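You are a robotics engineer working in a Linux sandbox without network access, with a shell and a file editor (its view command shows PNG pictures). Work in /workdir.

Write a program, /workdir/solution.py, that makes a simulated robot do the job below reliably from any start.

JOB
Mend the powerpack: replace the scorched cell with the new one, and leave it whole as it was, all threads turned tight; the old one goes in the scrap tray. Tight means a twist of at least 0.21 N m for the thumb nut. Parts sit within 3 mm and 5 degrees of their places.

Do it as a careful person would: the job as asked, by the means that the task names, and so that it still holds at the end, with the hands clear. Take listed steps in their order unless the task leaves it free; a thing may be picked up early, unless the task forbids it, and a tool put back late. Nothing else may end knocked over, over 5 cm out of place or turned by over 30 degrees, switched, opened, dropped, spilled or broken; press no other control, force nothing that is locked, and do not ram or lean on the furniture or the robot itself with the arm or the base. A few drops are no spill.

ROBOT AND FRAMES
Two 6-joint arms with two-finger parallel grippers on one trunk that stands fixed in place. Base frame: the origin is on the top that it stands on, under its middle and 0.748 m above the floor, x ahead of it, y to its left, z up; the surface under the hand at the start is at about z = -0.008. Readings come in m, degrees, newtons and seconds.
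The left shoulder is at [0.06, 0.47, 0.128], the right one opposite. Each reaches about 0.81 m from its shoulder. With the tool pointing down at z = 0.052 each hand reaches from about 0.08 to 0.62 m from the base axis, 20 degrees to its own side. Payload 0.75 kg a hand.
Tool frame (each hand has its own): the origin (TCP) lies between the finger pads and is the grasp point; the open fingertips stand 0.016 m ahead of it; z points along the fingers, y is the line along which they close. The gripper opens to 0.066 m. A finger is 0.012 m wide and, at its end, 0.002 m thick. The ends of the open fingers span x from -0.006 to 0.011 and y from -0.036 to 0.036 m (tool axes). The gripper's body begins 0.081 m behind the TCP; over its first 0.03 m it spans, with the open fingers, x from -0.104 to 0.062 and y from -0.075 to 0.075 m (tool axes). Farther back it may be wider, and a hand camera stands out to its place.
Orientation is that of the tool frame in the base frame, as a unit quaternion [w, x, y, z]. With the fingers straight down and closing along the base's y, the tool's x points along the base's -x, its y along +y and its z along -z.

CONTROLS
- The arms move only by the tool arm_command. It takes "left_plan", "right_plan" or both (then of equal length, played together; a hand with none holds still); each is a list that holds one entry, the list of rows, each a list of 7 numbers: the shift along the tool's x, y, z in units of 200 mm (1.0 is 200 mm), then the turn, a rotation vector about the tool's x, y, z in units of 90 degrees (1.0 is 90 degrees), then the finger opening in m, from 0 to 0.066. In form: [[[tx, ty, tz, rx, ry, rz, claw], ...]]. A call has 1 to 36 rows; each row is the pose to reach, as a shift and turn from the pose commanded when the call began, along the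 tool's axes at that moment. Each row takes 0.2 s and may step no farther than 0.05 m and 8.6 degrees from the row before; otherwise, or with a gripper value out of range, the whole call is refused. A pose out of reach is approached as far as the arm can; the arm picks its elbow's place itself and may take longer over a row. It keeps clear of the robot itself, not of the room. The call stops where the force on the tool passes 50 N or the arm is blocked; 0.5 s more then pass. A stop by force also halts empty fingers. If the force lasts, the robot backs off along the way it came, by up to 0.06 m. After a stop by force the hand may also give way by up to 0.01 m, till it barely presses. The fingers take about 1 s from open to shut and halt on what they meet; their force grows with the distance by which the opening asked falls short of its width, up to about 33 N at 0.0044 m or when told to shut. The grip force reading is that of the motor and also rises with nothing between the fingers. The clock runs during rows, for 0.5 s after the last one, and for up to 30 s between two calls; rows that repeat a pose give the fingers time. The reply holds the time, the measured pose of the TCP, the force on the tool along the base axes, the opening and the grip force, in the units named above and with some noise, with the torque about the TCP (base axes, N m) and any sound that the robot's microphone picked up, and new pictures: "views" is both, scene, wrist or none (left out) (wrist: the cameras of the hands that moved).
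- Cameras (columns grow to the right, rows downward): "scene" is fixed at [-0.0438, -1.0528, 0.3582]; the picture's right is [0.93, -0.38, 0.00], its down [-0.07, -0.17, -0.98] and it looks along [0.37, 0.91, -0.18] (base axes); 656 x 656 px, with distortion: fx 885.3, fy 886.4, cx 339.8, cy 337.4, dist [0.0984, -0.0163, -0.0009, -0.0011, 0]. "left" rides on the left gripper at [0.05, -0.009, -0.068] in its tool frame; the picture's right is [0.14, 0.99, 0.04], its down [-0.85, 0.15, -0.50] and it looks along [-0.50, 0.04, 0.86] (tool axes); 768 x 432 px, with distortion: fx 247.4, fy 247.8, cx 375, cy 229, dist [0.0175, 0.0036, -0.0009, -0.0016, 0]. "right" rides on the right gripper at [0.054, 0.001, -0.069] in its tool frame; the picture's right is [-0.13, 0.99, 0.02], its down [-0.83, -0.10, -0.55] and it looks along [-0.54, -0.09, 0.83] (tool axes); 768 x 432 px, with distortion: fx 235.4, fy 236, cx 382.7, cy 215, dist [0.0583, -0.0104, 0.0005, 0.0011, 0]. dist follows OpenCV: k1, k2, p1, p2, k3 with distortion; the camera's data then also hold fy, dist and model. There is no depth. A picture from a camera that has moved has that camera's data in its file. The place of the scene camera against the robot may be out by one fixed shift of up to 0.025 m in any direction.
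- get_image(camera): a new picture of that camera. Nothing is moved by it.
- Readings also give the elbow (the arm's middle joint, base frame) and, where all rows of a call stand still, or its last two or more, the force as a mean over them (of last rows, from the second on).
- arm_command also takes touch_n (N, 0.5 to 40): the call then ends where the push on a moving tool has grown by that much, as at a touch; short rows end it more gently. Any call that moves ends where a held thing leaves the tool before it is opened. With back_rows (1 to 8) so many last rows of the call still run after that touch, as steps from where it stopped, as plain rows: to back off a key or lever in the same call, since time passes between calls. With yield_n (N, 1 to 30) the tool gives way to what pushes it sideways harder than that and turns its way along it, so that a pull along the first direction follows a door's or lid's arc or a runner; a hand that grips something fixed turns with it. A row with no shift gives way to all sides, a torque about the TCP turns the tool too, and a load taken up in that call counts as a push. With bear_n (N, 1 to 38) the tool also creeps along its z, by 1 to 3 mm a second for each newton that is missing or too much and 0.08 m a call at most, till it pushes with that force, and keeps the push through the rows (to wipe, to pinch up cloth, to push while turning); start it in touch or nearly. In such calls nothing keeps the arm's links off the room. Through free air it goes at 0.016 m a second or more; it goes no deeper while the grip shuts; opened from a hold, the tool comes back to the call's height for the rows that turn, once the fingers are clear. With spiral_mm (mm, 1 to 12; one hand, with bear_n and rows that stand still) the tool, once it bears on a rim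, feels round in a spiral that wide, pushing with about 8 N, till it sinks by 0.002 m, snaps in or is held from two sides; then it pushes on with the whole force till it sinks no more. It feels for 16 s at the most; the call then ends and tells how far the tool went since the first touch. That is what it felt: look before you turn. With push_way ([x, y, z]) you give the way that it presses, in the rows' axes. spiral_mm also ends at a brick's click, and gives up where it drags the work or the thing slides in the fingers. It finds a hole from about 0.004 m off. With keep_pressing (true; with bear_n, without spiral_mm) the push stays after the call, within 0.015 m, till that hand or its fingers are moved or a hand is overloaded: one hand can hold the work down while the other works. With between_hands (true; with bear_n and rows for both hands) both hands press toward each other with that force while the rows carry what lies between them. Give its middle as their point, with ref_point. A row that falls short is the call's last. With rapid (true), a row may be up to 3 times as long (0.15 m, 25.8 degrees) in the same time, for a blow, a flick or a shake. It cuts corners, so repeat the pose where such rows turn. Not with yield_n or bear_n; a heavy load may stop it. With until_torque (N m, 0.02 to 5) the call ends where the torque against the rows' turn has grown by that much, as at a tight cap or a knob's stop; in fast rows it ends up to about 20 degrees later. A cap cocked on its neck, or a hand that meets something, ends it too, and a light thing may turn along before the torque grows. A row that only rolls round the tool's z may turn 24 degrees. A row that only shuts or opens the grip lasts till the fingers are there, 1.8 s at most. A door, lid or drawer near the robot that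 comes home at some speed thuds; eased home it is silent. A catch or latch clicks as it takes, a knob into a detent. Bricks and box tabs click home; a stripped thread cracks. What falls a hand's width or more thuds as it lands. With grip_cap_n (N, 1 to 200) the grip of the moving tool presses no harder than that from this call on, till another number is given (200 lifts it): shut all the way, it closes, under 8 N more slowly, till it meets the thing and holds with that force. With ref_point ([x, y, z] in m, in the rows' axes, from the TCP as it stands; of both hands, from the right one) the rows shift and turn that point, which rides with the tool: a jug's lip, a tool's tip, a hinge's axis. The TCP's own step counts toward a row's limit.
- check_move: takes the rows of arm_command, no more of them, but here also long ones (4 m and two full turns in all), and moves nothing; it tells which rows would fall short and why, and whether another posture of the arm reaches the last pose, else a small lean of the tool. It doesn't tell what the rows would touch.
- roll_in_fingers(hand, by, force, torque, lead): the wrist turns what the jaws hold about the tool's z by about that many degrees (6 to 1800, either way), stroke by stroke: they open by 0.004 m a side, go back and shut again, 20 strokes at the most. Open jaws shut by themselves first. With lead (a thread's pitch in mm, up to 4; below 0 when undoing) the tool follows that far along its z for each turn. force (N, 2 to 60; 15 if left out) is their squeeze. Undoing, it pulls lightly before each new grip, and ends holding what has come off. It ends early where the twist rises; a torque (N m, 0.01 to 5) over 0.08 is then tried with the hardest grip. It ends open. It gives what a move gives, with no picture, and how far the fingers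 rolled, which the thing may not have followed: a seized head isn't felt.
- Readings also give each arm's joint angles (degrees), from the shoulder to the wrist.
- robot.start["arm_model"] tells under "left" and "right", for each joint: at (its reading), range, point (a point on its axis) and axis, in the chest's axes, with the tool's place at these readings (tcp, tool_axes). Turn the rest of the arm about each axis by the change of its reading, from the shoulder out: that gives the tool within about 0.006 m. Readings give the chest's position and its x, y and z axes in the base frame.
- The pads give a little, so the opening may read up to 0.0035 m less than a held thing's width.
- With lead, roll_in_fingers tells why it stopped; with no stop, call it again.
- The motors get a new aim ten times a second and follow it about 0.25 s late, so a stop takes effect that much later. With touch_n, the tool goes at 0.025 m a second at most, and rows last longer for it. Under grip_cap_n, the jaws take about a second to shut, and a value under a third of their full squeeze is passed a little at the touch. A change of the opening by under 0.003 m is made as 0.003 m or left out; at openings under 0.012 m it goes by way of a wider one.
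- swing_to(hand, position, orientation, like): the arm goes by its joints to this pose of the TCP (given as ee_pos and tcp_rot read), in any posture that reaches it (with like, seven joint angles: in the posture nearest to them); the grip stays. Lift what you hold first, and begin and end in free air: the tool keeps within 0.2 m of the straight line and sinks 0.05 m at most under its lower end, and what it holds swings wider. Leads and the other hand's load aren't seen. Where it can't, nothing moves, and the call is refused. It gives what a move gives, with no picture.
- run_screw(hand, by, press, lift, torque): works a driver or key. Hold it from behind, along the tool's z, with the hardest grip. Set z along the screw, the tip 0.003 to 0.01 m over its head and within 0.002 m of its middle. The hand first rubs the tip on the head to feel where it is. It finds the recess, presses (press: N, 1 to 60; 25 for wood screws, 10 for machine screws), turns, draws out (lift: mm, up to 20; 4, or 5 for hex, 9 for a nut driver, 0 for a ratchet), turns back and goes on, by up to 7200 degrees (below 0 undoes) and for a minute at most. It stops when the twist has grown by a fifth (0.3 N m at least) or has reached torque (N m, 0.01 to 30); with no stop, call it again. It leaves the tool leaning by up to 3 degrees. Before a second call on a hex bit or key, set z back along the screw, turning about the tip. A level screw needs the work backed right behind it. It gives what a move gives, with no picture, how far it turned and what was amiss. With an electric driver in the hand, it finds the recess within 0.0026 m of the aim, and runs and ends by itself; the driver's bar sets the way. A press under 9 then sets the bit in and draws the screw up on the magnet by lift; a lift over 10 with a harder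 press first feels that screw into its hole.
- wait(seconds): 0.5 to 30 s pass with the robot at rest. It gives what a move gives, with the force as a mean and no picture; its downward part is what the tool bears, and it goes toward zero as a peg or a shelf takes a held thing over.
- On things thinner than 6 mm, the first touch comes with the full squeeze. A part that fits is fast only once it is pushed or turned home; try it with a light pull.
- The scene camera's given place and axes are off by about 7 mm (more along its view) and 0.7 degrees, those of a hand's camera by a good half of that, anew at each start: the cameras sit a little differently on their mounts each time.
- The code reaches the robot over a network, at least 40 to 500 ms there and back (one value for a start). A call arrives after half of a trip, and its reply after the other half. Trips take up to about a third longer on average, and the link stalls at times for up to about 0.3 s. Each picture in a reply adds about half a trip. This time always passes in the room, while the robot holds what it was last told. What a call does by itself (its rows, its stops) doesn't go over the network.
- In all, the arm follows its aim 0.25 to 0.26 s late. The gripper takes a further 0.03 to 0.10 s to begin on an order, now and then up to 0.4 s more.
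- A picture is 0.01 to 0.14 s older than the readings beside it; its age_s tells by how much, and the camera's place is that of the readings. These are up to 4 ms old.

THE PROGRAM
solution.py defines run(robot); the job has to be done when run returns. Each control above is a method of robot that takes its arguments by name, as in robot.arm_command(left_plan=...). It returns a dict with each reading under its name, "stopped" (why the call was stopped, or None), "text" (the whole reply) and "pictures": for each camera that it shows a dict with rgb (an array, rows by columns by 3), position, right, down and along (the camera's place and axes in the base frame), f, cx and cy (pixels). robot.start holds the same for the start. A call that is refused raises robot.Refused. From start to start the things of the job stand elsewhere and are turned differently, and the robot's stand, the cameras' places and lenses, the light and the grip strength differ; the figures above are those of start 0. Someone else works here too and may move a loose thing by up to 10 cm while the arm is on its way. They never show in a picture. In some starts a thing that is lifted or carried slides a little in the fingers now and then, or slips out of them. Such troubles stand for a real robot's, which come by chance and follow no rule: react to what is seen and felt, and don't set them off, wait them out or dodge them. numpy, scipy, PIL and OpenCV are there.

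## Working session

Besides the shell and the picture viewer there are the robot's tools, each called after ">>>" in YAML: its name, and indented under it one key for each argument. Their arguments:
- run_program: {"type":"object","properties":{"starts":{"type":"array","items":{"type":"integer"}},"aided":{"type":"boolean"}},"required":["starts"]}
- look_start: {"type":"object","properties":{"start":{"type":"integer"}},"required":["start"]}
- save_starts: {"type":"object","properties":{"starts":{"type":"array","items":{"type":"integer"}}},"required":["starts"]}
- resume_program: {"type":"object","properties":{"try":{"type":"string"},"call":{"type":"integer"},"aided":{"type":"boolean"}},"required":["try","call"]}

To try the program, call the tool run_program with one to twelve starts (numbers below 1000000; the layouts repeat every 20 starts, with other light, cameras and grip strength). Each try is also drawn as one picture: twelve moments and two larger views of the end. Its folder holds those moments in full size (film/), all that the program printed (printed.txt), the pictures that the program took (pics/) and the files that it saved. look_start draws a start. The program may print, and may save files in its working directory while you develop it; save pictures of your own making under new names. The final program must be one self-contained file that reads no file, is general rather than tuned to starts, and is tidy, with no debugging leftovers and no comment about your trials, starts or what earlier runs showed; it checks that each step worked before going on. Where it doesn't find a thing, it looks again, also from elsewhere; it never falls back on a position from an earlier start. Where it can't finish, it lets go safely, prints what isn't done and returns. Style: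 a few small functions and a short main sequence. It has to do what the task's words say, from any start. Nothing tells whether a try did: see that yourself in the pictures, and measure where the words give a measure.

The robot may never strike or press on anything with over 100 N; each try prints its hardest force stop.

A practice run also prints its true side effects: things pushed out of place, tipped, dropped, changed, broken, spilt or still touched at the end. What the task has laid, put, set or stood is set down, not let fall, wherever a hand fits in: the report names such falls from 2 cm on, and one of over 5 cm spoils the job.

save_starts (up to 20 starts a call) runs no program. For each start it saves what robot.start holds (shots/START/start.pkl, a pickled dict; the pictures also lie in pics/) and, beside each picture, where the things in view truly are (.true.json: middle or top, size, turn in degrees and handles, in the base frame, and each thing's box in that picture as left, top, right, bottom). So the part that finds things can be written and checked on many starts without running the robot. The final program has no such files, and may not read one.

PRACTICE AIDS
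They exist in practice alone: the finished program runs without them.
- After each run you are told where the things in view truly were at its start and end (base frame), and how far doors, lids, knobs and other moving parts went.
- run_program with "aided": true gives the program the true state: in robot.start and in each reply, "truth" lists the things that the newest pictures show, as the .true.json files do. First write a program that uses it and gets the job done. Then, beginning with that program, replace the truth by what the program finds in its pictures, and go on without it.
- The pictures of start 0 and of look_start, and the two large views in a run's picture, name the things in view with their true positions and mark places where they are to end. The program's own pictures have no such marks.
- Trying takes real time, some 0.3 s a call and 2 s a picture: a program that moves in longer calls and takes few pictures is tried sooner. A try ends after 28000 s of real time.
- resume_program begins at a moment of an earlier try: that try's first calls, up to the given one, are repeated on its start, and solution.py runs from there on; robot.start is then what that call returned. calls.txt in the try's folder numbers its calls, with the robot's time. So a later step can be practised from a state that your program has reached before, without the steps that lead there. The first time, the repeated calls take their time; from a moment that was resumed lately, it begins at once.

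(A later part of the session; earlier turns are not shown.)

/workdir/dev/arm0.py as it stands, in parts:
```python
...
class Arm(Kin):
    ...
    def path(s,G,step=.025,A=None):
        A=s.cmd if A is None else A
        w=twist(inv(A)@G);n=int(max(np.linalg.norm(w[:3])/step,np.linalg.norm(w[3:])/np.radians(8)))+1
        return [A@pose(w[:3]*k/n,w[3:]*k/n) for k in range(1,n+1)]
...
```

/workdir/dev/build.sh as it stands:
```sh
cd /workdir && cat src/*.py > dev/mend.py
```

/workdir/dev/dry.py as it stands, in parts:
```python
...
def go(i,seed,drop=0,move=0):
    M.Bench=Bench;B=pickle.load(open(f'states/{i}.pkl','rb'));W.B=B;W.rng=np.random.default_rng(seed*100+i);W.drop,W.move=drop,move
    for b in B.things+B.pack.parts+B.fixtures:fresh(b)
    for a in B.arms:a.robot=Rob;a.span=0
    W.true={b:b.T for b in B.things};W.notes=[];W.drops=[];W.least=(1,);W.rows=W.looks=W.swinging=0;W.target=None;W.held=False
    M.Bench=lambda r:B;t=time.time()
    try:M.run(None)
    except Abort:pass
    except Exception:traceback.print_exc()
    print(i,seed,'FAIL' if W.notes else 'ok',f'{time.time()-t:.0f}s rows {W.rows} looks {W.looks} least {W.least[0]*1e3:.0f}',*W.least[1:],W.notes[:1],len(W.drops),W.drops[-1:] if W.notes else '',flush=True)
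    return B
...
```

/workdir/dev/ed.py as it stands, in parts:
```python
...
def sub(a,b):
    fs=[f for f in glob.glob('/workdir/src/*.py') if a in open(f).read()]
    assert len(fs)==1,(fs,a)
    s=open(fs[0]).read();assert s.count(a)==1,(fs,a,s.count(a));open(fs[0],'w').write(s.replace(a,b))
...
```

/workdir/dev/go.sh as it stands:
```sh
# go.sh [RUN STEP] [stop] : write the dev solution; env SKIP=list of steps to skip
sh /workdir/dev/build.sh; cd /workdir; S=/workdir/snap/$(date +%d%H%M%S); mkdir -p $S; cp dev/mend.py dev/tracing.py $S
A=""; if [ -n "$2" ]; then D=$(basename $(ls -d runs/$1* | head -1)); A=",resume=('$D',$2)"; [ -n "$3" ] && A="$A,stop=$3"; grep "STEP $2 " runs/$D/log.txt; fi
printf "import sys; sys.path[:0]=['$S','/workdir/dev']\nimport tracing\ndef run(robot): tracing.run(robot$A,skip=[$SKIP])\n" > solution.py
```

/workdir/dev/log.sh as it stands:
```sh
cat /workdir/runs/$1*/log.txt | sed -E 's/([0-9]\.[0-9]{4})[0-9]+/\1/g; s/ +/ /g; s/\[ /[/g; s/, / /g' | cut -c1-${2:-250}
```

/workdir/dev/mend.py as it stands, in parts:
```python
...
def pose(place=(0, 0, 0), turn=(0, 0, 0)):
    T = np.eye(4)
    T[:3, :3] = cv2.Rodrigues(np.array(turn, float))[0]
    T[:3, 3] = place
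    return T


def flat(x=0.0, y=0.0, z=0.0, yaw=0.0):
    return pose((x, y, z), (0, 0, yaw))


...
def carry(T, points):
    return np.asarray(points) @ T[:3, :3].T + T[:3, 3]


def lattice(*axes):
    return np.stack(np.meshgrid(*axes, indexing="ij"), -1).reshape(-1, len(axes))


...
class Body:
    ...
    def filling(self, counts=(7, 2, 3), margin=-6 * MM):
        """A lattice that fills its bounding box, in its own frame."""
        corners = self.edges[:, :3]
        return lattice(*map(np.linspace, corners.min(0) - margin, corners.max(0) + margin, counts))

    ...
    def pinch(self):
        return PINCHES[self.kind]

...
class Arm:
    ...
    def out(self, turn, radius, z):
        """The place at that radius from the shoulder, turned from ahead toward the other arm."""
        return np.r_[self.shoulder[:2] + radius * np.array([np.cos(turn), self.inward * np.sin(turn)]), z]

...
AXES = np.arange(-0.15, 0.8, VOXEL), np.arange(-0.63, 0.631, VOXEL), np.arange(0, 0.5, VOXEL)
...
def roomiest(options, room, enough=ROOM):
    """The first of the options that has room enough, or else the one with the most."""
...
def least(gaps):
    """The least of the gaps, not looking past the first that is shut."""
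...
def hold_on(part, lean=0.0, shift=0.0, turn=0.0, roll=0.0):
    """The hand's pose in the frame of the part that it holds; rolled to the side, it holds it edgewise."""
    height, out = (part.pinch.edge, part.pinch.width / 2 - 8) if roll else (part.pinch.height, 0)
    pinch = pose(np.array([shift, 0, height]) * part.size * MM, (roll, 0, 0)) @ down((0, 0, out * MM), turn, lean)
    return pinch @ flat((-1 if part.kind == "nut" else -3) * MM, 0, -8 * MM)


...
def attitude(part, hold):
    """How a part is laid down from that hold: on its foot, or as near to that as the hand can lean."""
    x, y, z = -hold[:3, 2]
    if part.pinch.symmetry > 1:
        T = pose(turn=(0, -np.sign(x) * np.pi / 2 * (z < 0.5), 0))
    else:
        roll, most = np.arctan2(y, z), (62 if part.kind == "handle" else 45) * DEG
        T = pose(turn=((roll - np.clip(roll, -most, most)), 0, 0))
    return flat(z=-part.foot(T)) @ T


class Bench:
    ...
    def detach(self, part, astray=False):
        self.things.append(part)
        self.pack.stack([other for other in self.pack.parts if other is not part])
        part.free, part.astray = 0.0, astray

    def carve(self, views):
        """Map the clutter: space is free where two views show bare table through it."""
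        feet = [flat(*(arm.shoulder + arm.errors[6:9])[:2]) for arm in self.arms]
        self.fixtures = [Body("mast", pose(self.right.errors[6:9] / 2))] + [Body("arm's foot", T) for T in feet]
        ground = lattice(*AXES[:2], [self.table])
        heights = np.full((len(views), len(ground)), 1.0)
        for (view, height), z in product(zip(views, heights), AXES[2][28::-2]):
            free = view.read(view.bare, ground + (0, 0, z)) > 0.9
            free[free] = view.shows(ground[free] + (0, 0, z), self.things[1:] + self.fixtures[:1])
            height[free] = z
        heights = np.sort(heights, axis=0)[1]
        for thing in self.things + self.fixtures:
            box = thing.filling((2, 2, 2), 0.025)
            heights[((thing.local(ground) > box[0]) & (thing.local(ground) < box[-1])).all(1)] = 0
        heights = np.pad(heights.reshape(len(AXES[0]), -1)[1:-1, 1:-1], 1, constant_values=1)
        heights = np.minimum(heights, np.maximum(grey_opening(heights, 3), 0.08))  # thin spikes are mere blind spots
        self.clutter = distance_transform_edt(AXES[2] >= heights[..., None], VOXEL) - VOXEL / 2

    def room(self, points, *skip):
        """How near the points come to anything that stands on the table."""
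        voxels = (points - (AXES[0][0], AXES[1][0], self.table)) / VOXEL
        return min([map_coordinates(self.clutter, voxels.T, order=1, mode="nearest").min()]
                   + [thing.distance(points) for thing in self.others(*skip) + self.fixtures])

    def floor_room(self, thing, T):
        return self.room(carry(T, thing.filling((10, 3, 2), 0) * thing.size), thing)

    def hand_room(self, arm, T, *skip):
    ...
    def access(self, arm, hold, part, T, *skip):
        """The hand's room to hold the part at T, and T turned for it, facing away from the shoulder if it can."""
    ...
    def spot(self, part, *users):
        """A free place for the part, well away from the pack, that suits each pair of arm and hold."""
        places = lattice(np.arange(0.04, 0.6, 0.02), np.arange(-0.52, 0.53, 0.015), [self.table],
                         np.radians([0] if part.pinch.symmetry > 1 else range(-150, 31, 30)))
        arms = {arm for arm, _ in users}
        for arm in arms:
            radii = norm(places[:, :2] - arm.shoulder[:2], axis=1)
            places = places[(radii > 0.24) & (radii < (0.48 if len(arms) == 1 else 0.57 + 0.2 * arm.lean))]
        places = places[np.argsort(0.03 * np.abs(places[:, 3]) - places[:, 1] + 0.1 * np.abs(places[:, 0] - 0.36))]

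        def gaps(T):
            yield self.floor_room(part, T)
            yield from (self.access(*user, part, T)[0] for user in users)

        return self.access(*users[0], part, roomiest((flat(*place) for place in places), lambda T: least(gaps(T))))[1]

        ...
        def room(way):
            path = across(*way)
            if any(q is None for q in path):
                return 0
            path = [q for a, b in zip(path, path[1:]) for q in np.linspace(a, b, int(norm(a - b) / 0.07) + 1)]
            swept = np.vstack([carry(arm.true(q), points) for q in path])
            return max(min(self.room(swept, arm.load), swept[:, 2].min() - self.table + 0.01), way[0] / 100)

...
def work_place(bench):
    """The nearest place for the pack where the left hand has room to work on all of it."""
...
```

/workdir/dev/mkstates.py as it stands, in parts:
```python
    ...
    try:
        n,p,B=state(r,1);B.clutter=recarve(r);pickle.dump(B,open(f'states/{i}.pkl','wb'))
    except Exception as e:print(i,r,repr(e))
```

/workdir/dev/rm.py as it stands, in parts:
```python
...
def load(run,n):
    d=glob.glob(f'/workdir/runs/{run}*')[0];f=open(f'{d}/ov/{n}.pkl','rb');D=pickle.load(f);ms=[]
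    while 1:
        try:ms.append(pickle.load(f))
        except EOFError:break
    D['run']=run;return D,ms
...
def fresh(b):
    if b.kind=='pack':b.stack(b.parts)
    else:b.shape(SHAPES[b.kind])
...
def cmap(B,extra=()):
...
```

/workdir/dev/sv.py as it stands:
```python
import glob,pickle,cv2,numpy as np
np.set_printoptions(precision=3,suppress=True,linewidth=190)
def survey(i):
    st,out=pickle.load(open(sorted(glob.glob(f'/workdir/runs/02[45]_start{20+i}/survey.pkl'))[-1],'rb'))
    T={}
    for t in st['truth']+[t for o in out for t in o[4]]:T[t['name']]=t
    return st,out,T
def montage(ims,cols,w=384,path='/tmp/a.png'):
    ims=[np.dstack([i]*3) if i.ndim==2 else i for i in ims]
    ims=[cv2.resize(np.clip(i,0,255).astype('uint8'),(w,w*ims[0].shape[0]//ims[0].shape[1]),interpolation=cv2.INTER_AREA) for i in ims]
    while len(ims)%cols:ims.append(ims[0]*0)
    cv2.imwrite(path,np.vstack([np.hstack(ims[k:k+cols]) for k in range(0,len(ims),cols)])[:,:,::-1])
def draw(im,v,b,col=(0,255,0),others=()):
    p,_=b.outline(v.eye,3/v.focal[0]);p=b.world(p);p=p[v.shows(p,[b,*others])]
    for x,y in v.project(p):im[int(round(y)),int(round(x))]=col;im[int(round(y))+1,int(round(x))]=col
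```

View /tmp/a.png

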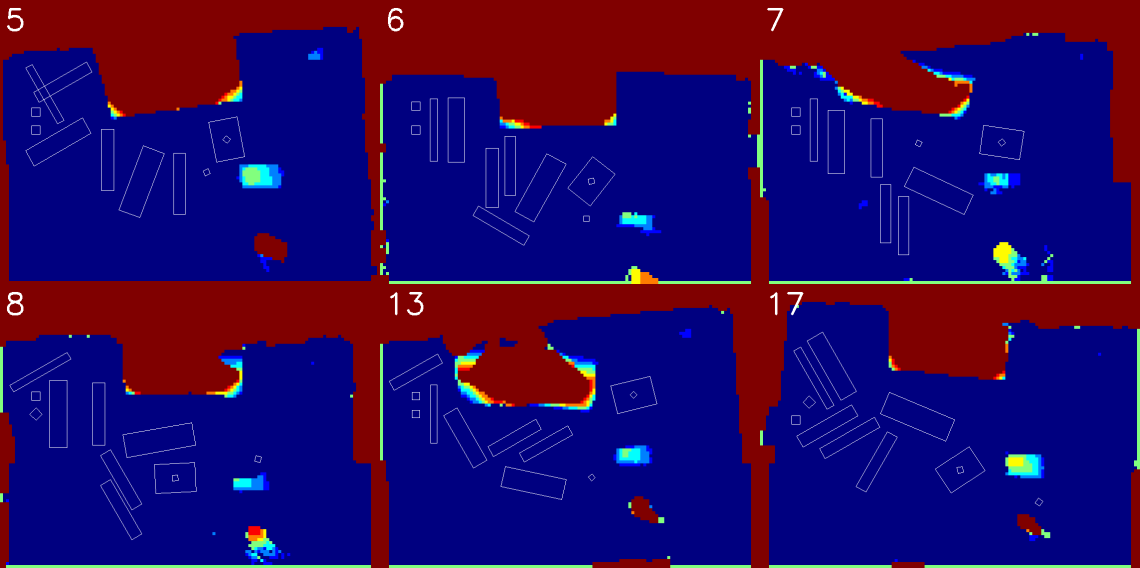

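```bash
cd /workdir/dev; cat ed.py; cat > t_spot.py <<'E'
from rm import *
import time
M=mend;ims=[]
for i in eval(sys.argv[1]):
    B=pickle.load(open(f'states/{i}.pkl','rb'));t=time.time()
    for b in B.things+B.pack.parts+B.fixtures:fresh(b)
    B.pack.T=work_place(B);out=[]
    for p in B.pack.nuts+B.pack.layers[::-1]:
        u=(B.left,hold_on(p));p.T=B.spot(p,u);out.append((round(B.floor_room(p,p.T)*1e3),round(B.access(*u,p,p.T)[0]*1e3)));B.detach(p)
    print(i,out,f'{time.time()-t:.0f}s',flush=True)
    im=cmap(B).copy();cv2.putText(im,str(i),(10,60),0,2,(255,255,255),3);ims.append(im)
montage(ims,4 if len(ims)>6 else min(3,len(ims)),380)
E
python t_spot.py "[5,6,7,8,13,17]"
```

```text
import glob
def sub(a,b):
    fs=[f for f in glob.glob('/workdir/src/*.py') if a in open(f).read()]
    assert len(fs)==1,(fs,a)
    s=open(fs[0]).read();assert s.count(a)==1,(fs,a,s.count(a));open(fs[0],'w').write(s.replace(a,b))
def cut(a,z,b):
    """replace from a up to (not including) z"""
    fs=[f for f in glob.glob('/workdir/src/*.py') if a in open(f).read()]
    assert len(fs)==1,(fs,a)
    s=open(fs[0]).read();assert s.count(a)==1,a;i=s.index(a);j=s.index(z,i+1) if z else len(s);open(fs[0],'w').write(s[:i]+b+s[j:])
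5 [(90, 29), (32, 35), (25, 27), (24, 50), (33, 34), (32, 22), (15, 16)] 8s
6 [(94, 35), (53, 30), (35, 23), (35, 53), (57, 30), (22, 16), (10, 10)] 8s
7 [(97, 43), (33, 36), (35, 23), (28, 52), (37, 28), (25, 34), (24, 18)] 7s
8 [(70, 27), (26, 30), (23, 27), (28, 64), (59, 30), (24, 28), (12, 7)] 7s
13 [(97, 42), (35, 36), (36, 23), (30, 27), (24, 26), (28, 27), (21, 20)] 9s
17 [(57, 26), (40, 25), (25, 27), (29, 52), (28, 27), (24, 27), (29, 53)] 8s
```

View /tmp/a.png

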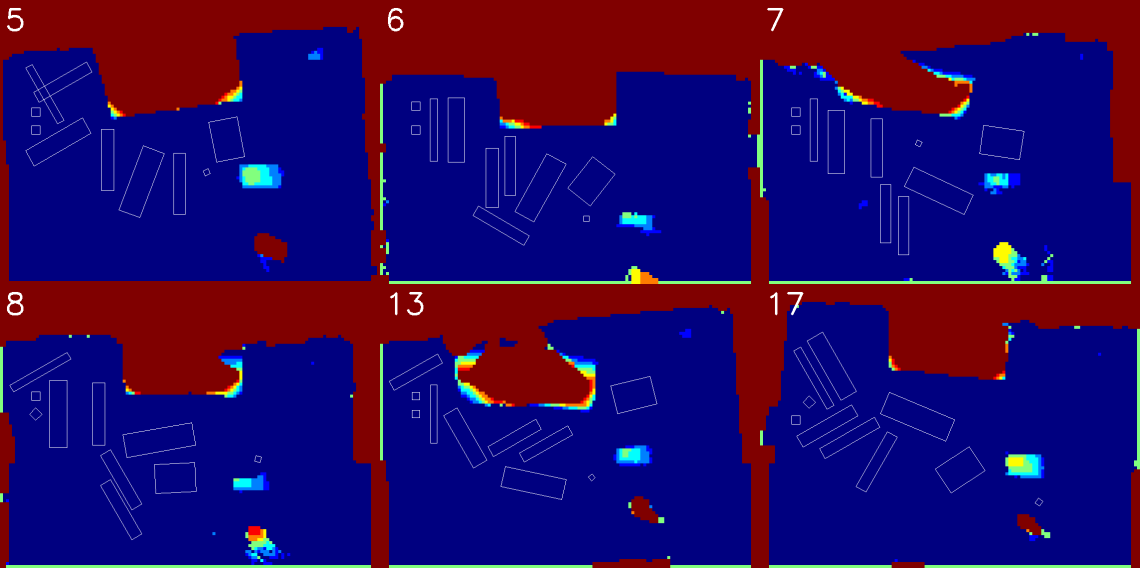

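```bash
cd /workdir/dev; python - <<'E'
from ed import *
sub('''        heights = np.pad(heights.reshape(len(AXES[0]), -1)[1:-1, 1:-1], 1, constant_values=1)
        heights = np.minimum(heights, np.maximum(grey_opening(heights, 3), 0.08))  # thin spikes are mere blind spots
''','''        heights = heights.reshape(len(AXES[0]), -1)
        heights = np.minimum(heights, np.maximum(grey_opening(heights, 3), 0.08))  # thin spikes are mere blind spots
        heights = np.pad(heights[1:-1, 1:-1], 1, constant_values=1)
''')
sub('''        return self.room(carry(T, thing.filling((10, 3, 2), 0) * thing.size), thing)
''','''        footprint = thing.filling((12, 3, 1), 0) * thing.size
        return self.room(carry(T, np.r_[footprint, footprint + (0, 0, 0.028)]), thing)
''')
E
sh build.sh
cat > t_spot2.py <<'E'
from rm import *
import time
def spot(self,part,user,R,key):
    places = lattice(np.arange(0.04, 0.64, 0.02), np.arange(-0.52, 0.55, 0.01), [self.table],
                     np.radians([0] if part.pinch.symmetry > 1 else range(-150, 31, 30)))
    radii=norm(places[:,:2]-user[0].shoulder[:2],axis=1)
    places=places[(radii>.24)&(radii<R)];radii=norm(places[:,:2]-user[0].shoulder[:2],axis=1)
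    places=places[np.argsort(key(*places.T,radii))]
    def gaps(T):
        yield self.floor_room(part,T);yield self.access(*user,part,T)[0]
    return roomiest((flat(*p) for p in places),lambda T:least(gaps(T)))
keys={'A':lambda x,y,z,a,r:.03*abs(a)-y+.1*abs(x-.36),'B':lambda x,y,z,a,r:.03*abs(a)-y+.6*r,'C':lambda x,y,z,a,r:.03*abs(a)-y-.6*r,'D':lambda x,y,z,a,r:.1*abs(a)-y-.3*x,'E':lambda x,y,z,a,r:.1*abs(a+np.pi/2)-y-.3*x}
if not os.path.exists('/tmp/wp.pkl'):
    W={}
    for i in range(20):
        B=pickle.load(open(f'states/{i}.pkl','rb'))
        for b in B.things+B.pack.parts+B.fixtures:fresh(b)
        W[i]=work_place(B)
    pickle.dump(W,open('/tmp/wp.pkl','wb'))
W=pickle.load(open('/tmp/wp.pkl','rb'))
for R in eval(sys.argv[1]):
  for k in sys.argv[2]:
    res=[];t=time.time()
    for i in range(20):
        B=pickle.load(open(f'states/{i}.pkl','rb'))
        for b in B.things+B.pack.parts+B.fixtures:fresh(b)
        B.pack.T=W[i];m=1
        for p in B.pack.nuts+B.pack.layers[::-1]:
            u=(B.left,hold_on(p))
            try:p.T=spot(B,p,u,R,keys[k])
            except Trouble:m=0;break
            m=min(m,B.floor_room(p,p.T),B.access(*u,p,p.T)[0]);B.detach(p)
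        res.append(f'{m*1e3:.0f}/{p.T[1,3]*100:.0f}')
    print(R,k,*res,f'{time.time()-t:.0f}s',flush=True)
E
python t_spot2.py "[]" A; (python t_spot2.py "[.48]" ABCDE & python t_spot2.py "[.53]" ABCDE; wait)
```

```text
0.48 A 23/16 23/22 24/15 23/7 23/27 22/26 12/22 23/22 17/35 22/28 23/27 23/22 23/29 22/9 22/28 22/22 22/19 22/19 24/25 23/22 157s
0.53 A 23/16 23/22 22/15 23/7 23/34 22/26 12/22 22/19 17/35 23/34 23/22 22/22 23/34 22/17 22/37 22/22 22/25 22/22 24/25 24/31 181s
0.48 B 23/12 22/22 22/26 22/32 23/22 22/6 10/23 23/21 17/16 22/34 24/22 23/22 22/38 23/15 23/34 23/22 22/33 23/29 23/34 23/22 123s
0.53 B 23/12 22/22 22/26 22/32 23/34 22/6 10/23 23/21 17/16 22/42 24/22 23/22 22/41 23/15 23/42 23/22 22/33 23/29 23/34 23/22 138s
0.48 C 22/8 22/21 22/15 22/1 23/41 22/26 12/22 23/22 20/47 23/41 23/22 23/28 25/35 22/26 22/32 17/22 22/27 23/25 22/25 23/26 152s
0.53 C 22/8 22/21 22/22 22/-3 23/41 22/26 12/22 23/22 20/47 22/34 23/22 23/27 22/41 22/26 23/41 17/22 22/20 22/25 22/25 23/38 189s
0.48 D 24/10 23/22 22/15 22/4 23/27 22/26 12/22 23/22 17/16 22/27 23/25 23/22 22/25 22/9 22/33 22/21 22/21 23/25 22/27 23/26 121s
Still running in the background as job /tmp/bash_jobs.1000/3829b65bd958 (pid 9946).
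```

```bash
kill -- -$(cat /tmp/bash_jobs.1000/3829b65bd958/pid); cd /workdir/dev; python - <<'E'
from ed import *
sub("np.arange(-0.52, 0.53, 0.015)","np.arange(-0.52, 0.55, 0.01)")
sub('''        T = pose(turn=(0, -np.sign(x) * np.pi / 2 * (z < 0.5), 0))
''','''        T = pose(turn=(0, -np.sign(x) * np.pi / 2 * (z < 0.5), 0)) @ pose(-part.filling().mean(0))
''')
E
sh go.sh 045 10; (sh dry.sh "[0]" 0.05 0.02 > /tmp/dry0.txt 2>&1 &) ; cat dry.sh
```

```text
[272 p68]  === STEP 10 fit_new_cell t706 cpu27
export OMP_NUM_THREADS=1 OPENBLAS_NUM_THREADS=1; cd /workdir/dev; sh build.sh; (python dry.py "range(0,20,2)" "$@" > /tmp/d1 2>&1 & python dry.py "range(1,20,2)" "$@" >/tmp/d2 2>&1; wait); cat /tmp/d1 /tmp/d2 | sort -n | tr -s ' '
```

>>> resume_program:
  try: "045_start52"
  call: 272
  aided: true

```text
start 52: the program ran to its end; ended at 2151 s after 596 calls; force stops 0; side effects: none; picture: runs/048_start52/film.png
truly, at the start (base frame, m): powerpack base middle [0.292, 0.136, 0.059], turned -10.0 degrees; cell middle [0.054, -0.295, 0.025], turned -134.0 degrees; pack hood middle [0.292, 0.136, 0.053], turned -10.0 degrees; carrying handle middle [0.292, 0.136, 0.124], turned -10.0 degrees; thumb nut middle [0.2, 0.152, 0.123], turned -10.0 degrees; thumb nut middle [0.384, 0.12, 0.123], turned -10.0 degrees; pack scrap top [0.265, -0.021, -0.006], turned 93.0 degrees; scrap tray middle [0.265, -0.021, 0.005], turned 93.0 degrees
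truly, at the end (base frame, m): powerpack base middle [0.26, 0.139, 0.059], turned -11.0 degrees; pack hood middle [0.259, 0.14, 0.053], turned -11.0 degrees; carrying handle middle [0.26, 0.139, 0.124], turned -11.0 degrees; thumb nut middle [0.168, 0.157, 0.123], turned 139.0 degrees; thumb nut middle [0.363, 0.517, 0.005], turned -177.0 degrees; scorched cell middle [0.266, -0.023, 0.029], turned 113.0 degrees; pack scrap top [0.265, -0.021, -0.006], turned 93.0 degrees
put on nut: the fingers missed the nut
put on nut: the left hand cannot get at the nut
put on nut: the left hand cannot get at the nut
put on nut: the left hand cannot get at the nut
dev abort
```

```bash
cd /workdir; cat dev/lg.sh; sh dev/lg.sh 048 272 600 130 | grep -v "settle\|adjust" | cut -c1-130 | head -230
```

```text
# lg.sh RUN [from step] [to step]
sh /workdir/dev/log.sh $1 ${4:-140} | awk -v a=${2:-1} -v b=${3:-99} '/=== STEP/{s=$5} s>=a&&s<=b' | grep -v "> l[oia]\|> set_down\|> grasp\|> enter"
```

```bash
cat /tmp/dry0.txt | cut -c1-250
```

```text
0 0 FAIL 17s rows 1272 looks 55 least -5 take off handle left [453. 427. 334.] ['fit new cell: the left hand cannot reach [ 0.3 -0. 0.2]'] 1 [('cell', 90, array([334., 17.]))]
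1 0 ok 18s rows 2287 looks 90 least 1 put on handle left [165. 42. 92.] [] 0 
2 0 ok 22s rows 2114 looks 86 least -5 put on nut left [347. 507. 324.] [] 0 
3 0 FAIL 40s rows 2995 looks 120 least -5 put on nut left [346. 515. 349.] ['scrap old cell: the old cell is not in the tray'] 4 [('nut', 0, array([368., 337.]))]
4 0 ok 11s rows 1696 looks 86 least 2 put on handle left [300. 226. 90.] [] 0 
5 0 FAIL 15s rows 1006 looks 42 least -5 bring pack into reach left [392. 121. 236.] ['take off pad: there is no room for the hand'] 3 [('pad', 90, array([205., 132.]))]
6 0 ok 35s rows 2068 looks 90 least -5 take off handle left [378. 288. 339.] [] 0 
7 0 ok 18s rows 2249 looks 91 least -5 scrap old cell right [ 302. -476. 308.] [] 1 
8 0 ok 24s rows 2237 looks 93 least -0 fit new cell right [ 310. -470. 327.] [] 1 
9 0 ok 18s rows 2801 looks 114 least -5 scrap old cell right [ 301. -472. 309.] [] 3 
10 0 ok 19s rows 2966 looks 106 least 0 put on handle left [206. 72. 100.] [] 2 
11 0 ok 22s rows 2467 looks 90 least 3 put on handle left [166. 124. 85.] [] 0 
12 0 ok 17s rows 2383 looks 103 least 0 put on handle left [277. 162. 94.] [] 1 
13 0 ok 27s rows 3141 looks 120 least 3 put on handle left [129. 120. 86.] [] 3 
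14 0 ok 12s rows 2177 looks 86 least 2 put on handle left [409. 141. 92.] [] 0 
15 0 FAIL 24s rows 2167 looks 83 least -5 take off nut left [447. 371. 335.] ['put on nut: there is no room for the hand'] 1 [('nut', 90, array([422., 510.]))]
16 0 FAIL 33s rows 1794 looks 69 least 6 scrap old cell left [293. 51. 58.] ['put on pad: there is no room for the hand'] 1 [('pad', 90, array([254., 95.]))]
17 0 FAIL 95s rows 3252 looks 133 least -5 fit new cell right [ 92. -250. 327.] ['fit new cell: the left hand cannot get at the cell'] 2 [('cell', 90, array([181., 105.]))]
18 0 FAIL 28s rows 1905 looks 83 least -5 scrap old cell right [ 336. -462. 307.] ['put on handle: there is no room for the hand'] 2 [('handle', -90, array([275., 164.]))]
19 0 ok 19s rows 2427 looks 90 least 2 put on handle left [393. 140. 95.] [] 0 
```

```bash
cd /workdir; sh dev/lg.sh 048 10 20 130 | grep -v "settle\|adjust" | tr -s ' ' | cut -c1-120 | head -230
```

```text
[272 p68] === STEP 10 fit_new_cell t0 cpu1
[274 p69] match pack 0.74 c1.00 d [-0.5 0.1 0.5 -0.1 0.2 -0.2] err[1.7 5.2 2.4] tilt0 
[278 p70] match cell 0.67 c0.67 d [9.2 8.1 1.2 0. -0.3 -1.3] err[1.3 5.9 4. ] tilt0 
[280 p71] match cell 0.74 c0.86 d [-5.4 -2.2 2.1 -0.6 -0.3 -9.7] err[5.9 9.4 6.1] tilt0 
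[285 p71] dip [-0.3 -0.2 -0.6 -0.6 -0. 0.1] lag0.01
[286 p71] set_claw gap 0.0174
[288 p72] match cell 0.74 c1.00 d [0.5 0. -2.2 -0.2 1.6 -0. ] err[4.6 8.8 5.4] tilt10 
[288 p72] check_load x3.1 z10.2 pitch-41.8
[288 p72] spot [40. 180. -7.6 0. 0. 120. ]
[290 p73] match cell 0.71 c1.00 d [-0.2 -0. 0.1 -0. 0.1 -0. ] err[4.7 5.4 2.7] tilt5 
[290 p73] check_load x3.2 z10.0 pitch-41.8
[292 p73] dip [0.2 -0.1 0.6 0.1 0.2 -0.2] lag0.80
[297 p74] match cell 0.66 c0.67 d [-2.5 6.1 -0.2 0. -0. 2.9] err[1.2 -0.4 2.7] tilt0 
[299 p75] match cell 0.67 c0.67 d [0.1 -0.7 1. -0. -0.3 2.5] err[0.5 -0.2 3.6] tilt0 
[305 p75] dip [-0.5 0.1 -0.3 0.4 0.1 -0.1] lag0.09
[306 p75] set_claw gap 0.0174
[308 p76] match cell 0.77 c0.69 d [-0.1 0.3 1. 0.5 -0.2 -0. ] err[0.9 0.4 5.2] tilt7 
[308 p76] check_load x2.2 z7.2 pitch0.9
[310 p77] match cell 0.76 c0.69 d [-0.3 0.1 0.1 0.3 0.1 -0. ] err[1.9 4.5 3.8] tilt0 
[310 p77] check_load x2.4 z7.1 pitch0.7
[310 p77] match pack 0.62 c0.71 d [0.1 -0.3 0.2 -0.1 0.1 0.3] err[2.1 5.1 2.8] tilt0 
[316 p77] slide [-0.1 -0.2 1.8 -0.1 0.2 0.2] lag0.09
[318 p77] dip [-1.3 -0.3 -6.6 0.6 0.3 -0.1] lag0.50
[319 p78] match cell 0.75 c0.59 d [-0.7 0.1 0.1 0.3 0.6 -0. ] err[2.2 2.9 3.2] tilt1 
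[319 p78] check_load x2.7 z6.9 pitch0.2
[320 p78] slide [-0.3 -0.7 1.4 0.3 0.1 -0.1] lag-0.19
[321 p78] dip [-0.5 -1.2 0.1 0.6 0.4 -0.1] lag1.61
[322 p78] === STEP 11 put_on bar t843 cpu6
[325 p79] match pack 0.74 c1.00 d [-1.5 -0.4 1.3 -0.2 0.3 -0.2] err[1.1 5.2 2.8] tilt0 
[327 p80] match bar 0.99 c1.00 d [-0.3 0.5 -0.8 0. 0. -0. ] err[-0.2 6.7 1.6] tilt0 
[329 p81] match bar 0.98 c1.00 d [-0.2 -0. -0.1 0. 0.1 -0. ] err[-0.3 6.6 1.3] tilt0 
[332 p81] dip [-1. 0.2 0.4 -0. 0. 0.1] lag-0.11
[333 p81] set_claw gap 0.0372
[335 p82] match bar 0.98 c0.83 d [0. -0.1 0.1 -0. 0.1 -0.2] err[-0.2 6.7 1.5] tilt5 
[335 p82] check_load x1.4 z8.5 pitch0.1
[337 p83] match bar 0.96 c0.90 d [0. -0.1 -0. -0. -0. -0.2] err[2. 5. 2.6] tilt0 
[337 p83] check_load x1.4 z8.5 pitch0.2
[344 p83] dip [-0.3 -0.3 -9.8 1.5 0.7 -0.1] lag-0.15
[345 p84] match bar 0.96 c0.90 d [0. -0.1 -0. -0. 0.1 -0.2] err[1.2 4. 2.2] tilt2 
[345 p84] check_load x1.4 z8.5 pitch0.1
[346 p84] slide [-0.6 -0.6 0.8 0.1 0.2 -0.1] lag-0.16
[347 p84] dip [-1.2 -0.8 -0.8 0.8 0.7 -0. ] lag1.34
[348 p84] === STEP 12 put_on pad t900 cpu9
[350 p85] match pack 0.94 c1.00 d [-0.6 -0.5 0.6 -0.6 0.1 0.1] err[1. 5.7 2.4] tilt0 
[352 p86] match pad 0.98 c1.00 d [0.1 0.5 -0.3 0. 0. 0.3] err[-1.5 4.8 2. ] tilt0 
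[354 p87] match pad 0.97 c1.00 d [-0.3 -0.1 0. -0. 0.1 0. ] err[-1.8 4.7 1.9] tilt0 
[357 p87] dip [-1.6 0.2 -0.3 0.1 0.4 -0.2] lag0.07
[358 p87] set_claw gap 0.0369
[360 p88] match pad 0.97 c1.00 d [-0. -0.1 -0. 0. 0.2 0.1] err[-0.6 5.4 1.6] tilt7 
[360 p88] check_load x1.2 z7.8 pitch0.3
[362 p89] match pad 0.96 c1.00 d [0. -0.1 -0. -0. -0. 0.1] err[2.2 5. 2.7] tilt0 
[362 p89] check_load x1.2 z7.8 pitch0.3
[366 p89] dip [-0.6 -0.8 -9.4 1.7 1. -0.1] lag-0.10
[367 p90] match pad 0.97 c1.00 d [0. -0.1 0. 0. 0.1 0.1] err[1.7 4.4 2.4] tilt2 
[367 p90] check_load x1.2 z7.8 pitch0.2
[368 p90] slide [-0.1 -1.2 1.9 0.1 0.2 -0.1] lag-0.23
[369 p90] dip [-0.5 -1.3 -0.5 0.8 0.6 -0.2] lag1.49
[370 p90] === STEP 13 put_on board t943 cpu11
[372 p91] match pack 0.89 c1.00 d [-0.6 -1.2 1.1 -0.4 0.1 -0.1] err[0.6 5.6 3. ] tilt0 
[374 p92] match board 0.74 c0.67 d [0. 2.3 -3. 0.1 0. 0.6] err[-1.6 8.9 -0.8] tilt0 
[376 p93] match board 0.78 c0.75 d [-0.4 -0.4 0.6 0.1 0.1 -0.2] err[-2. 8.5 -0.3] tilt0 
[386 p93] dip [0.5 -0.4 1.5 -0.1 -0.1 0.2] lag0.45
[387 p93] set_claw gap 0.0413
[389 p94] match board 0.84 c0.30 d [-0.3 -0.1 0.3 0.1 0.2 -0.1] err[-2. 8.7 -0.1] tilt4 
[389 p94] check_load x2.5 z9.8 pitch0.0
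[391 p95] match board 0.83 c0.30 d [-0.1 -0.1 0.1 0. 0. -0.1] err[1.5 4.9 2.3] tilt0 
[391 p95] check_load x2.6 z9.7 pitch0.0
[395 p95] dip [-0.3 -0.7 -8.4 1.6 1.1 -0. ] lag-0.03
[396 p96] match board 0.83 c0.30 d [0.1 -0. -0.1 0.2 -0.3 -0.1] err[1.7 4.2 2. ] tilt2 
[396 p96] check_load x2.6 z9.8 pitch0.3
[397 p96] slide [-0.2 -1.1 1.2 0.3 0. -0.2] lag-0.92
[398 p96] dip [-0. -1.2 -1.6 0.9 0.8 -0.1] lag1.32
[399 p96] === STEP 14 put_on hood t1003 cpu14
[401 p97] match pack 0.68 c0.60 d [0.4 -1.2 0.1 -0.5 0. 0.1] err[1.1 5.4 2.1] tilt0 
[403 p98] match hood 0.97 c1.00 d [-0.5 1. -0.6 -0. 0.1 0.3] err[-2.9 6.9 1.5] tilt0 
[405 p99] match hood 0.97 c1.00 d [-0.8 -0.2 -0.5 0.1 0.1 -0.2] err[-3.5 6.6 0.9] tilt0 
[408 p99] dip [-0.1 0.6 -0.1 0.1 0.1 0. ] lag0.16
[409 p99] set_claw gap 0.059
[411 p100] match hood 0.97 c1.00 d [0. 0. 0.2 0.1 0.2 -0.1] err[-2.7 6.3 1.9] tilt7 
[411 p100] check_load x2.2 z7.8 pitch-0.1
[413 p101] match hood 0.96 c0.97 d [0. 0. -0. 0.1 -0. -0.1] err[2. 4.9 3.4] tilt0 
[413 p101] check_load x2.2 z7.8 pitch-0.1
[420 p101] slide [-0.5 0.3 -0.3 0.3 0.1 -0.1] lag-0.23
[422 p101] dip [-1.1 -0.5 -9.4 1. 1. -0.1] lag-0.01
[423 p102] match hood 0.94 c0.62 d [-0. 0.1 0. 0.1 0.1 -0.1] err[1.4 4.2 2.9] tilt1 
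[423 p102] check_load x2.1 z7.8 pitch-0.2
[424 p102] slide [-0.5 -0.4 -0.9 0.1 0.4 -0.1] lag-1.40
[425 p102] dip [-1.2 -0.7 0.7 1. 0.7 -0.1] lag1.30
[426 p102] === STEP 15 put_on handle t1061 cpu17
[428 p103] match pack 0.94 c1.00 d [-0.2 0.3 0.7 0.1 0.1 -0. ] err[1.2 6. 2.8] tilt0 
[430 p104] match handle 0.76 c0.87 d [-1.6 0.8 -2.3 -0.1 0.3 0.1] err[-4.5 9. -0.6] tilt0 
[432 p105] match handle 0.73 c0.83 d [0.8 -0.5 -0.4 -0.2 0.6 0. ] err[-3.5 8.6 -1.6] tilt0 
[439 p105] dip [0.6 -0.7 -0.5 -0.1 -0.1 0.1] lag-0.11
[440 p105] set_claw gap 0.0242
[442 p106] match handle 0.69 c0.87 d [0. -0. 0.3 0.1 0.5 -0.1] err[-2.7 8.5 0.3] tilt5 
[442 p106] check_load x2.9 z7.3 pitch-0.5
[444 p107] match handle 0.73 c0.87 d [0.1 -0.1 0.1 -0. 0. -0. ] err[3. 4. 2.4] tilt0 
[444 p107] check_load x2.8 z7.2 pitch-0.5
[450 p107] dip [-0.3 -0.7 -0.5 0.5 0.3 0.1] lag1.09
[451 p107] wiggle [265. 141.1 152.9 -9.3]
[452 p108] match handle 0.71 c0.87 d [0.1 -0.1 0.1 -0.1 -1.2 0.1] err[2.8 3.9 3.1] tilt2 
[452 p108] check_load x3.2 z7.1 pitch0.7
[453 p108] slide [0.6 -0.9 -2. 0.5 0.1 0.1] lag-2.28
[454 p108] dip [0.4 -0.9 -0.5 0.8 0.7 0.2] lag1.46
[455 p108] === STEP 16 put_on nut t1129 cpu20
[457 p109] match pack 0.79 c0.83 d [0.2 2.5 0.7 1. 0.1 0.4] err[1.7 6. 2.2] tilt0 
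[459 p110] match nut 0.85 c1.00 d [-1.2 0.3 0. 0. -0.1 -5.1] err[-4.6 5.8 2.4] tilt0 
[461 p111] match nut 0.86 c1.00 d [-0.2 -0.3 -0.4 0. 0.1 -0.4] err[-4.8 5.5 2. ] tilt0 
[470 p111] dip [-0.4 -0.2 -0.4 0.4 0.4 0.1] lag0.45
[471 p111] set_claw gap 0.0273
[473 p112] match nut 0.70 c0.72 d [-0. -0.1 -0.3 -0.1 0.5 0.1] err[-4.3 5.3 3.2] tilt9 
[473 p112] check_load x-0.5 z8.0 pitch0.3
[475 p113] match nut 0.57 c1.00 d [-0.1 -0.1 0. -0.1 0.1 0. ] err[2. 2.7 3.7] tilt0 
[475 p113] check_load x-0.5 z7.9 pitch0.2
[475 p113] match pack 0.68 c0.72 d [-0.9 1.1 -1.7 0.5 0.1 -0.1] err[0.9 5.4 0.9] tilt0 
[480 p113] dip [-0.8 0.3 2.4 0.4 0.3 -0. ] lag1.84
[481 p114] match nut 0.60 c1.00 d [-0. -0.1 0. -0.1 0.1 0. ] err[1.7 2. 3.5] tilt1 
[481 p114] check_load x-0.5 z7.9 pitch0.0
[485 p114] dip [-0.2 -0.5 2.3 0.5 0.1 0.1] lag1.43
[486 p115] match nut 0.62 c1.00 d [-0. -0.1 0. -0. 0. 0. ] err[1.6 1.9 3.4] tilt1 
[486 p115] check_load x-0.4 z7.9 pitch0.0
[492 p115] dip [-0.6 -0.6 2.2 0.3 0.1 0.3] lag1.57
[493 p116] match nut 0.61 c1.00 d [0. -0.1 -0. -0.1 0. 0. ] err[0.9 2.6 3.3] tilt1 
[493 p116] check_load x-0.5 z7.9 pitch0.0
[501 p116] dip [-0.6 -0.4 2.1 0.1 0.2 0.1] lag1.71
[502 p117] match nut 0.59 c1.00 d [0. -0.1 0. -0. -0. 0. ] err[1.6 2.1 3.3] tilt0 
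[502 p117] check_load x-0.5 z7.9 pitch0.1
[504 p117] dip [-0.1 0.1 2.1 -0.2 0. 0.1] lag1.74
[505 p118] match nut 0.59 c1.00 d [0. -0.1 -0. -0.1 0. 0. ] err[1.1 2.1 3.2] tilt0 
[505 p118] check_load x-0.5 z7.9 pitch0.0
[511 p118] dip [0.6 -0.3 -4.4 0.8 0.2 0.2] lag0.50
[512 p119] match nut 0.62 c1.00 d [-0.1 -0.1 -0. -0. 0.6 0. ] err[1.1 2.8 3.6] tilt0 
[512 p119] check_load x-0.5 z8.0 pitch-0.6
[513 p119] stroke -315 tq 0.0 free 1592 [170. 155.9 142.5 134.9] gap 0.0276 lag[0.2 -0.7]
[517 p120] match pack 0.69 c0.54 d [0.6 2.8 0.4 0.9 -0.4 0.1] err[1.2 6.3 1.2] tilt0 
[519 p121] match nut 0.86 c1.00 d [-0.7 -1.9 6.8 0. -0.1 17.5] err[1.6 2.9 3.9] tilt0 
[524 p121] dip [-1.1 0.2 -0.6 -0. -0. 0. ] lag0.24
[525 p121] set_claw gap 0.0273
[526 p121] stroke -1592 tq 0.07 free 1277 [168.7 158.9 137.5 134.8] gap 0.0273 lag[-0.9 -0.2]
[528 p121] stroke -1277 tq 0.09 free 962 [168.6 157.4 137.8 134.9] gap 0.0273 lag[-0.5 -0.5]
[530 p121] stroke -962 tq 0.06 free 647 [168.6 158. 137.4 135. ] gap 0.0273 lag[-0.8 -0.4]
[532 p121] stroke -647 tq 0.03 free 332 [169.7 158.2 137.1 135.2] gap 0.0273 lag[-1. -0.5]
[534 p121] stroke -332 tq 0.13 free 17 [171. 158.1 137.1 135.1] gap 0.0273 lag[-1.2 -0.4]
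[536 p121] stroke -18 tq 0.1 free -1 [169.3 158.5 137.1 71.8] gap 0.0273 lag[-1.2 -0.3]
[537 p121] stroke -18 tq 0.04 free -19 [168.7 158.2 137.1 53.4] gap 0.0273 lag[-1.2 0.1]
[538 p121] stroke -18 tq 0.03 free -37 [168.2 157.8 137. 35.9] gap 0.0273 lag[-1.3 -0.5]
[539 p121] stroke -18 tq 0.02 free -55 [167.7 157.6 137.1 17.4] gap 0.0273 lag[-1.3 0. ]
[540 p121] stroke -18 tq 0.08 free -73 [167.7 158. 137. 0.1] gap 0.0273 lag[-1.2 -0.6]
[541 p121] stroke -18 tq 0.05 free -91 [167.8 158.1 137.2 -18.2] gap 0.0273 lag[-1.3 -0.3]
[542 p121] stroke -18 tq 0.08 free -109 [167.9 157.9 137.2 -35.9] gap 0.0273 lag[-1.2 -0.7]
[543 p121] stroke -18 tq 0.11 free -127 [168.2 158. 137.2 -54.2] gap 0.0273 lag[-1.1 -0.4]
[544 p121] stroke -18 tq 0.08 free -145 [168.6 158.4 137.1 -72. ] gap 0.0273 lag[-1.1 -0.6]
[545 p121] stroke -18 tq 0.04 free -163 [169.1 158.3 137.1 -90.1] gap 0.0273 lag[-1.2 -0.4]
[546 p121] stroke -18 tq 0.11 free -181 [169.6 158.2 137. -107.9] gap 0.0273 lag[-1.2 -0.5]
[547 p121] stroke -18 tq 0.05 free -199 [170. 157.9 137. -126. ] gap 0.0273 lag[-1.3 -0.5]
[548 p121] stroke -18 tq 0.06 free -217 [170.4 158. 137.2 -144.2] gap 0.0273 lag[-1.3 -0.2]
[549 p121] stroke -18 tq 0.01 free -235 [170.9 158.4 137.2 -162.1] gap 0.0273 lag[-1.1 -0.3]
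[550 p121] stroke -18 tq 0.03 free -253 [171.2 158.3 137.1 -179.8] gap 0.0273 lag[-1.2 -0.4]
[551 p121] stroke -18 tq 0.05 free -271 [171.2 158.3 137.1 162. ] gap 0.0273 lag[-1.2 -0.3]
[552 p121] stroke -18 tq 0.03 free -289 [170.9 157.9 137.1 143.8] gap 0.0273 lag[-1.2 -0. ]
[553 p121] stroke -18 tq 0.11 free -298 [170.8 158. 137.1 135.2] gap 0.0273 lag[-1.2 -0.5]
[555 p121] stroke -18 tq 0.13 free -316 [168.8 157.9 137.2 72.1] gap 0.0273 lag[-1.2 -0.6]
[556 p121] stroke -18 tq 0.17 free -334 [168.2 157.7 137. 54.4] gap 0.0273 lag[-1.2 -0.9]
[557 p121] stroke -18 tq 0.47 free -352 [167.5 157.5 137. 37.2] gap 0.0273 lag[-1.3 -1.6]
[559 p121] stroke -12 tq 0.59 free -364 [167.4 158.5 136.9 25.7] gap 0.0273 lag[-0.9 -2.1]
[560 p121] === STEP 17 put_on nut t1375 cpu27
[562 p122] match pack 0.69 c0.52 d [1.4 2.1 -0.1 0.5 0.2 -1. ] err[2.3 5.5 1.5] tilt0 
[564 p123] match nut 0.91 c0.95 d [-0.9 -0.7 -1. 0. 0. -0.1] err[-5.1 7. 1.4] tilt0 
[566 p124] match nut 0.92 c1.00 d [0.4 0.5 0.1 -0. -0. 0.1] err[-4.6 6.6 1.5] tilt0 
[572 p124] dip [-1.4 0.3 -2.4 0.1 0.4 -0.1] lag0.29
[573 p124] set_claw gap 0.0174
[573 p124] TROUBLE in grasp the fingers missed the nut
[573 p124] SAID put on nut: the fingers missed the nut
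[576 p125] match pack 0.70 c0.55 d [-0.6 1.6 0.2 0.6 0.2 -0. ] err[2.3 5.8 1.7] tilt0 
[576 p125] > seek nut t1416
[584 p128] match nut 0.63 c0.91 d [0.2 6.5 13.2 89.1 0.4 0.6] err[-5.1 7.3 5.6] tilt90 mytilt89
[587 p129] match nut 0.70 c1.00 d [-0.4 -0.4 -0.9 -0.2 0.1 -0. ] err[-4.2 7. 7. ] tilt90 
[590 p129] dip [0.3 -1.1 -0.3 0.1 0.3 -0. ] lag-0.05
[591 p129] set_claw gap 0.0276
[593 p130] match nut 0.79 c0.86 d [-1. -0.2 -0.6 0.1 -0.3 -0.1] err[-3.6 6.7 6.9] tilt97 
[593 p130] check_load x0.2 z8.3 pitch40.1
[593 p130] spot [360. 520. -7.6 0. 0. -45. ]
[595 p131] match nut 0.72 c0.90 d [0. -0.2 -0. 0.1 0.1 -0.1] err[-2.9 5.5 7.6] tilt97 
[595 p131] check_load x0.2 z8.3 pitch40.1
[597 p131] dip [-0.6 -1.1 -1.3 0.2 0.4 -0.7] lag1.02
[598 p131] > seek nut t1479
[604 p134] match nut 0.80 c0.90 d [-1.8 0.4 2.4 -0.7 0.7 0.2] err[-4.4 7.3 5.6] tilt90 mytilt89
[606 p135] match nut 0.52 c0.36 d [1.2 0.1 -2.3 -0.2 0.3 0. ] err[-2.9 5.6 6.1] tilt90 
[613 p135] dip [-0.2 -0.2 -0.2 0.3 -0.3 -0. ] lag0.26
[614 p135] set_claw gap 0.0273
[616 p136] match nut 0.53 c0.18 d [0.7 -0.1 -1.1 0. -1. 0. ] err[-2.8 5.1 7.2] tilt96 
[616 p136] check_load x2.0 z7.4 pitch-41.2
[616 p136] spot [360. 520. -7.6 0. 0. 90. ]
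[618 p137] match nut 0.64 c0.05 d [0.1 -0.1 0.2 -0. -0.3 0. ] err[-2.7 4.3 7.2] tilt93 
[618 p137] check_load x1.9 z7.5 pitch-41.4
[620 p137] dip [-1. -1.2 -1.5 0.4 0.6 -0.6] lag0.95
[621 p137] > seek nut t1535
[627 p140] match nut 0.65 c0.93 d [1.1 2. 3.2 -0.3 -1. 0.5] err[-5.1 7.6 6.2] tilt90 mytilt89
[629 p141] match nut 0.47 c0.50 d [1. -1.5 -2.7 -0.2 0.8 0.1] err[-3.6 4.8 6.2] tilt90 
[636 p141] dip [-0.5 -0.7 -0.9 0.3 0.2 0. ] lag0.07
[637 p141] set_claw gap 0.0273
[639 p142] match nut 0.63 c0.20 d [0.7 -0.2 2.4 -0. -1.7 0.1] err[-3.6 4.3 5.1] tilt93 
[639 p142] check_load x-2.1 z9.8 pitch-41.6
[639 p142] spot [360. 520. -7.6 0. 0. 90. ]
[641 p143] match nut 0.65 c0.29 d [0.1 -0.2 0.1 -0.1 -0.2 0.1] err[-3.2 4. 5.3] tilt95 
[641 p143] check_load x-2.1 z9.9 pitch-41.8
[643 p143] dip [-0.8 -0.3 -1.4 0.3 0.3 -0.2] lag1.02
[644 p143] > seek nut t1592
[650 p146] match nut 0.63 c0.94 d [1.5 1.9 3. 0.2 -0.9 0.4] err[-4.6 7.3 5.9] tilt90 mytilt89
[652 p147] match nut 0.47 c0.50 d [1. -1.6 -2.8 -0.3 0.9 0.1] err[-3.1 4.5 6.3] tilt90 
[659 p147] dip [0.3 -0.6 0.4 0.6 0.1 -0.1] lag0.29
[660 p147] set_claw gap 0.0273
[662 p148] match nut 0.64 c0.27 d [0.6 -0.1 3. -0.1 -1.5 -0. ] err[-2.8 3.7 7.3] tilt92 
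[662 p148] check_load x-1.1 z11.1 pitch-41.2
[662 p148] spot [360. 520. -7.6 0. 0. 90. ]
[664 p149] match nut 0.64 c0.27 d [0. -0.1 0.1 -0. -0.2 -0. ] err[-3.4 4. 6.9] tilt94 
[664 p149] check_load x-1.2 z11.2 pitch-41.3
[666 p149] dip [-0.6 -1.1 -1.2 0.1 0.3 -0.2] lag1.02
[667 p149] SAID put on nut: the left hand cannot get at the nut
[669 p150] match pack 0.69 c0.51 d [-0.5 1.4 0.1 0.6 0.1 0.1] err[2.3 5.8 1.8] tilt0 
[669 p150] > seek nut t1656
[675 p153] match nut 0.63 c0.94 d [1.1 1.5 3.2 -0.4 -1. 0.1] err[-4.2 6.7 6.4] tilt90 mytilt89
[677 p154] match nut 0.47 c0.50 d [1. -1.6 -2.5 -0.3 0.8 0.1] err[-2.6 4.2 6.2] tilt90 
[684 p154] dip [-0.7 -0.2 -0.4 0.8 0.2 -0.1] lag0.18
[685 p154] set_claw gap 0.0273
[687 p155] match nut 0.60 c0.28 d [0.5 -0.1 4.9 -0.1 -2.3 -0. ] err[-2.9 4.1 5.4] tilt92 
[687 p155] check_load x-3.0 z11.8 pitch-41.6
[687 p155] spot [360. 520. -7.6 0. 0. 90. ]
[689 p156] match nut 0.66 c0.31 d [0.1 -0.1 0.3 -0.1 -0.4 0. ] err[-2.8 4.3 4.9] tilt95 
[689 p156] check_load x-3.2 z12.0 pitch-41.9
```

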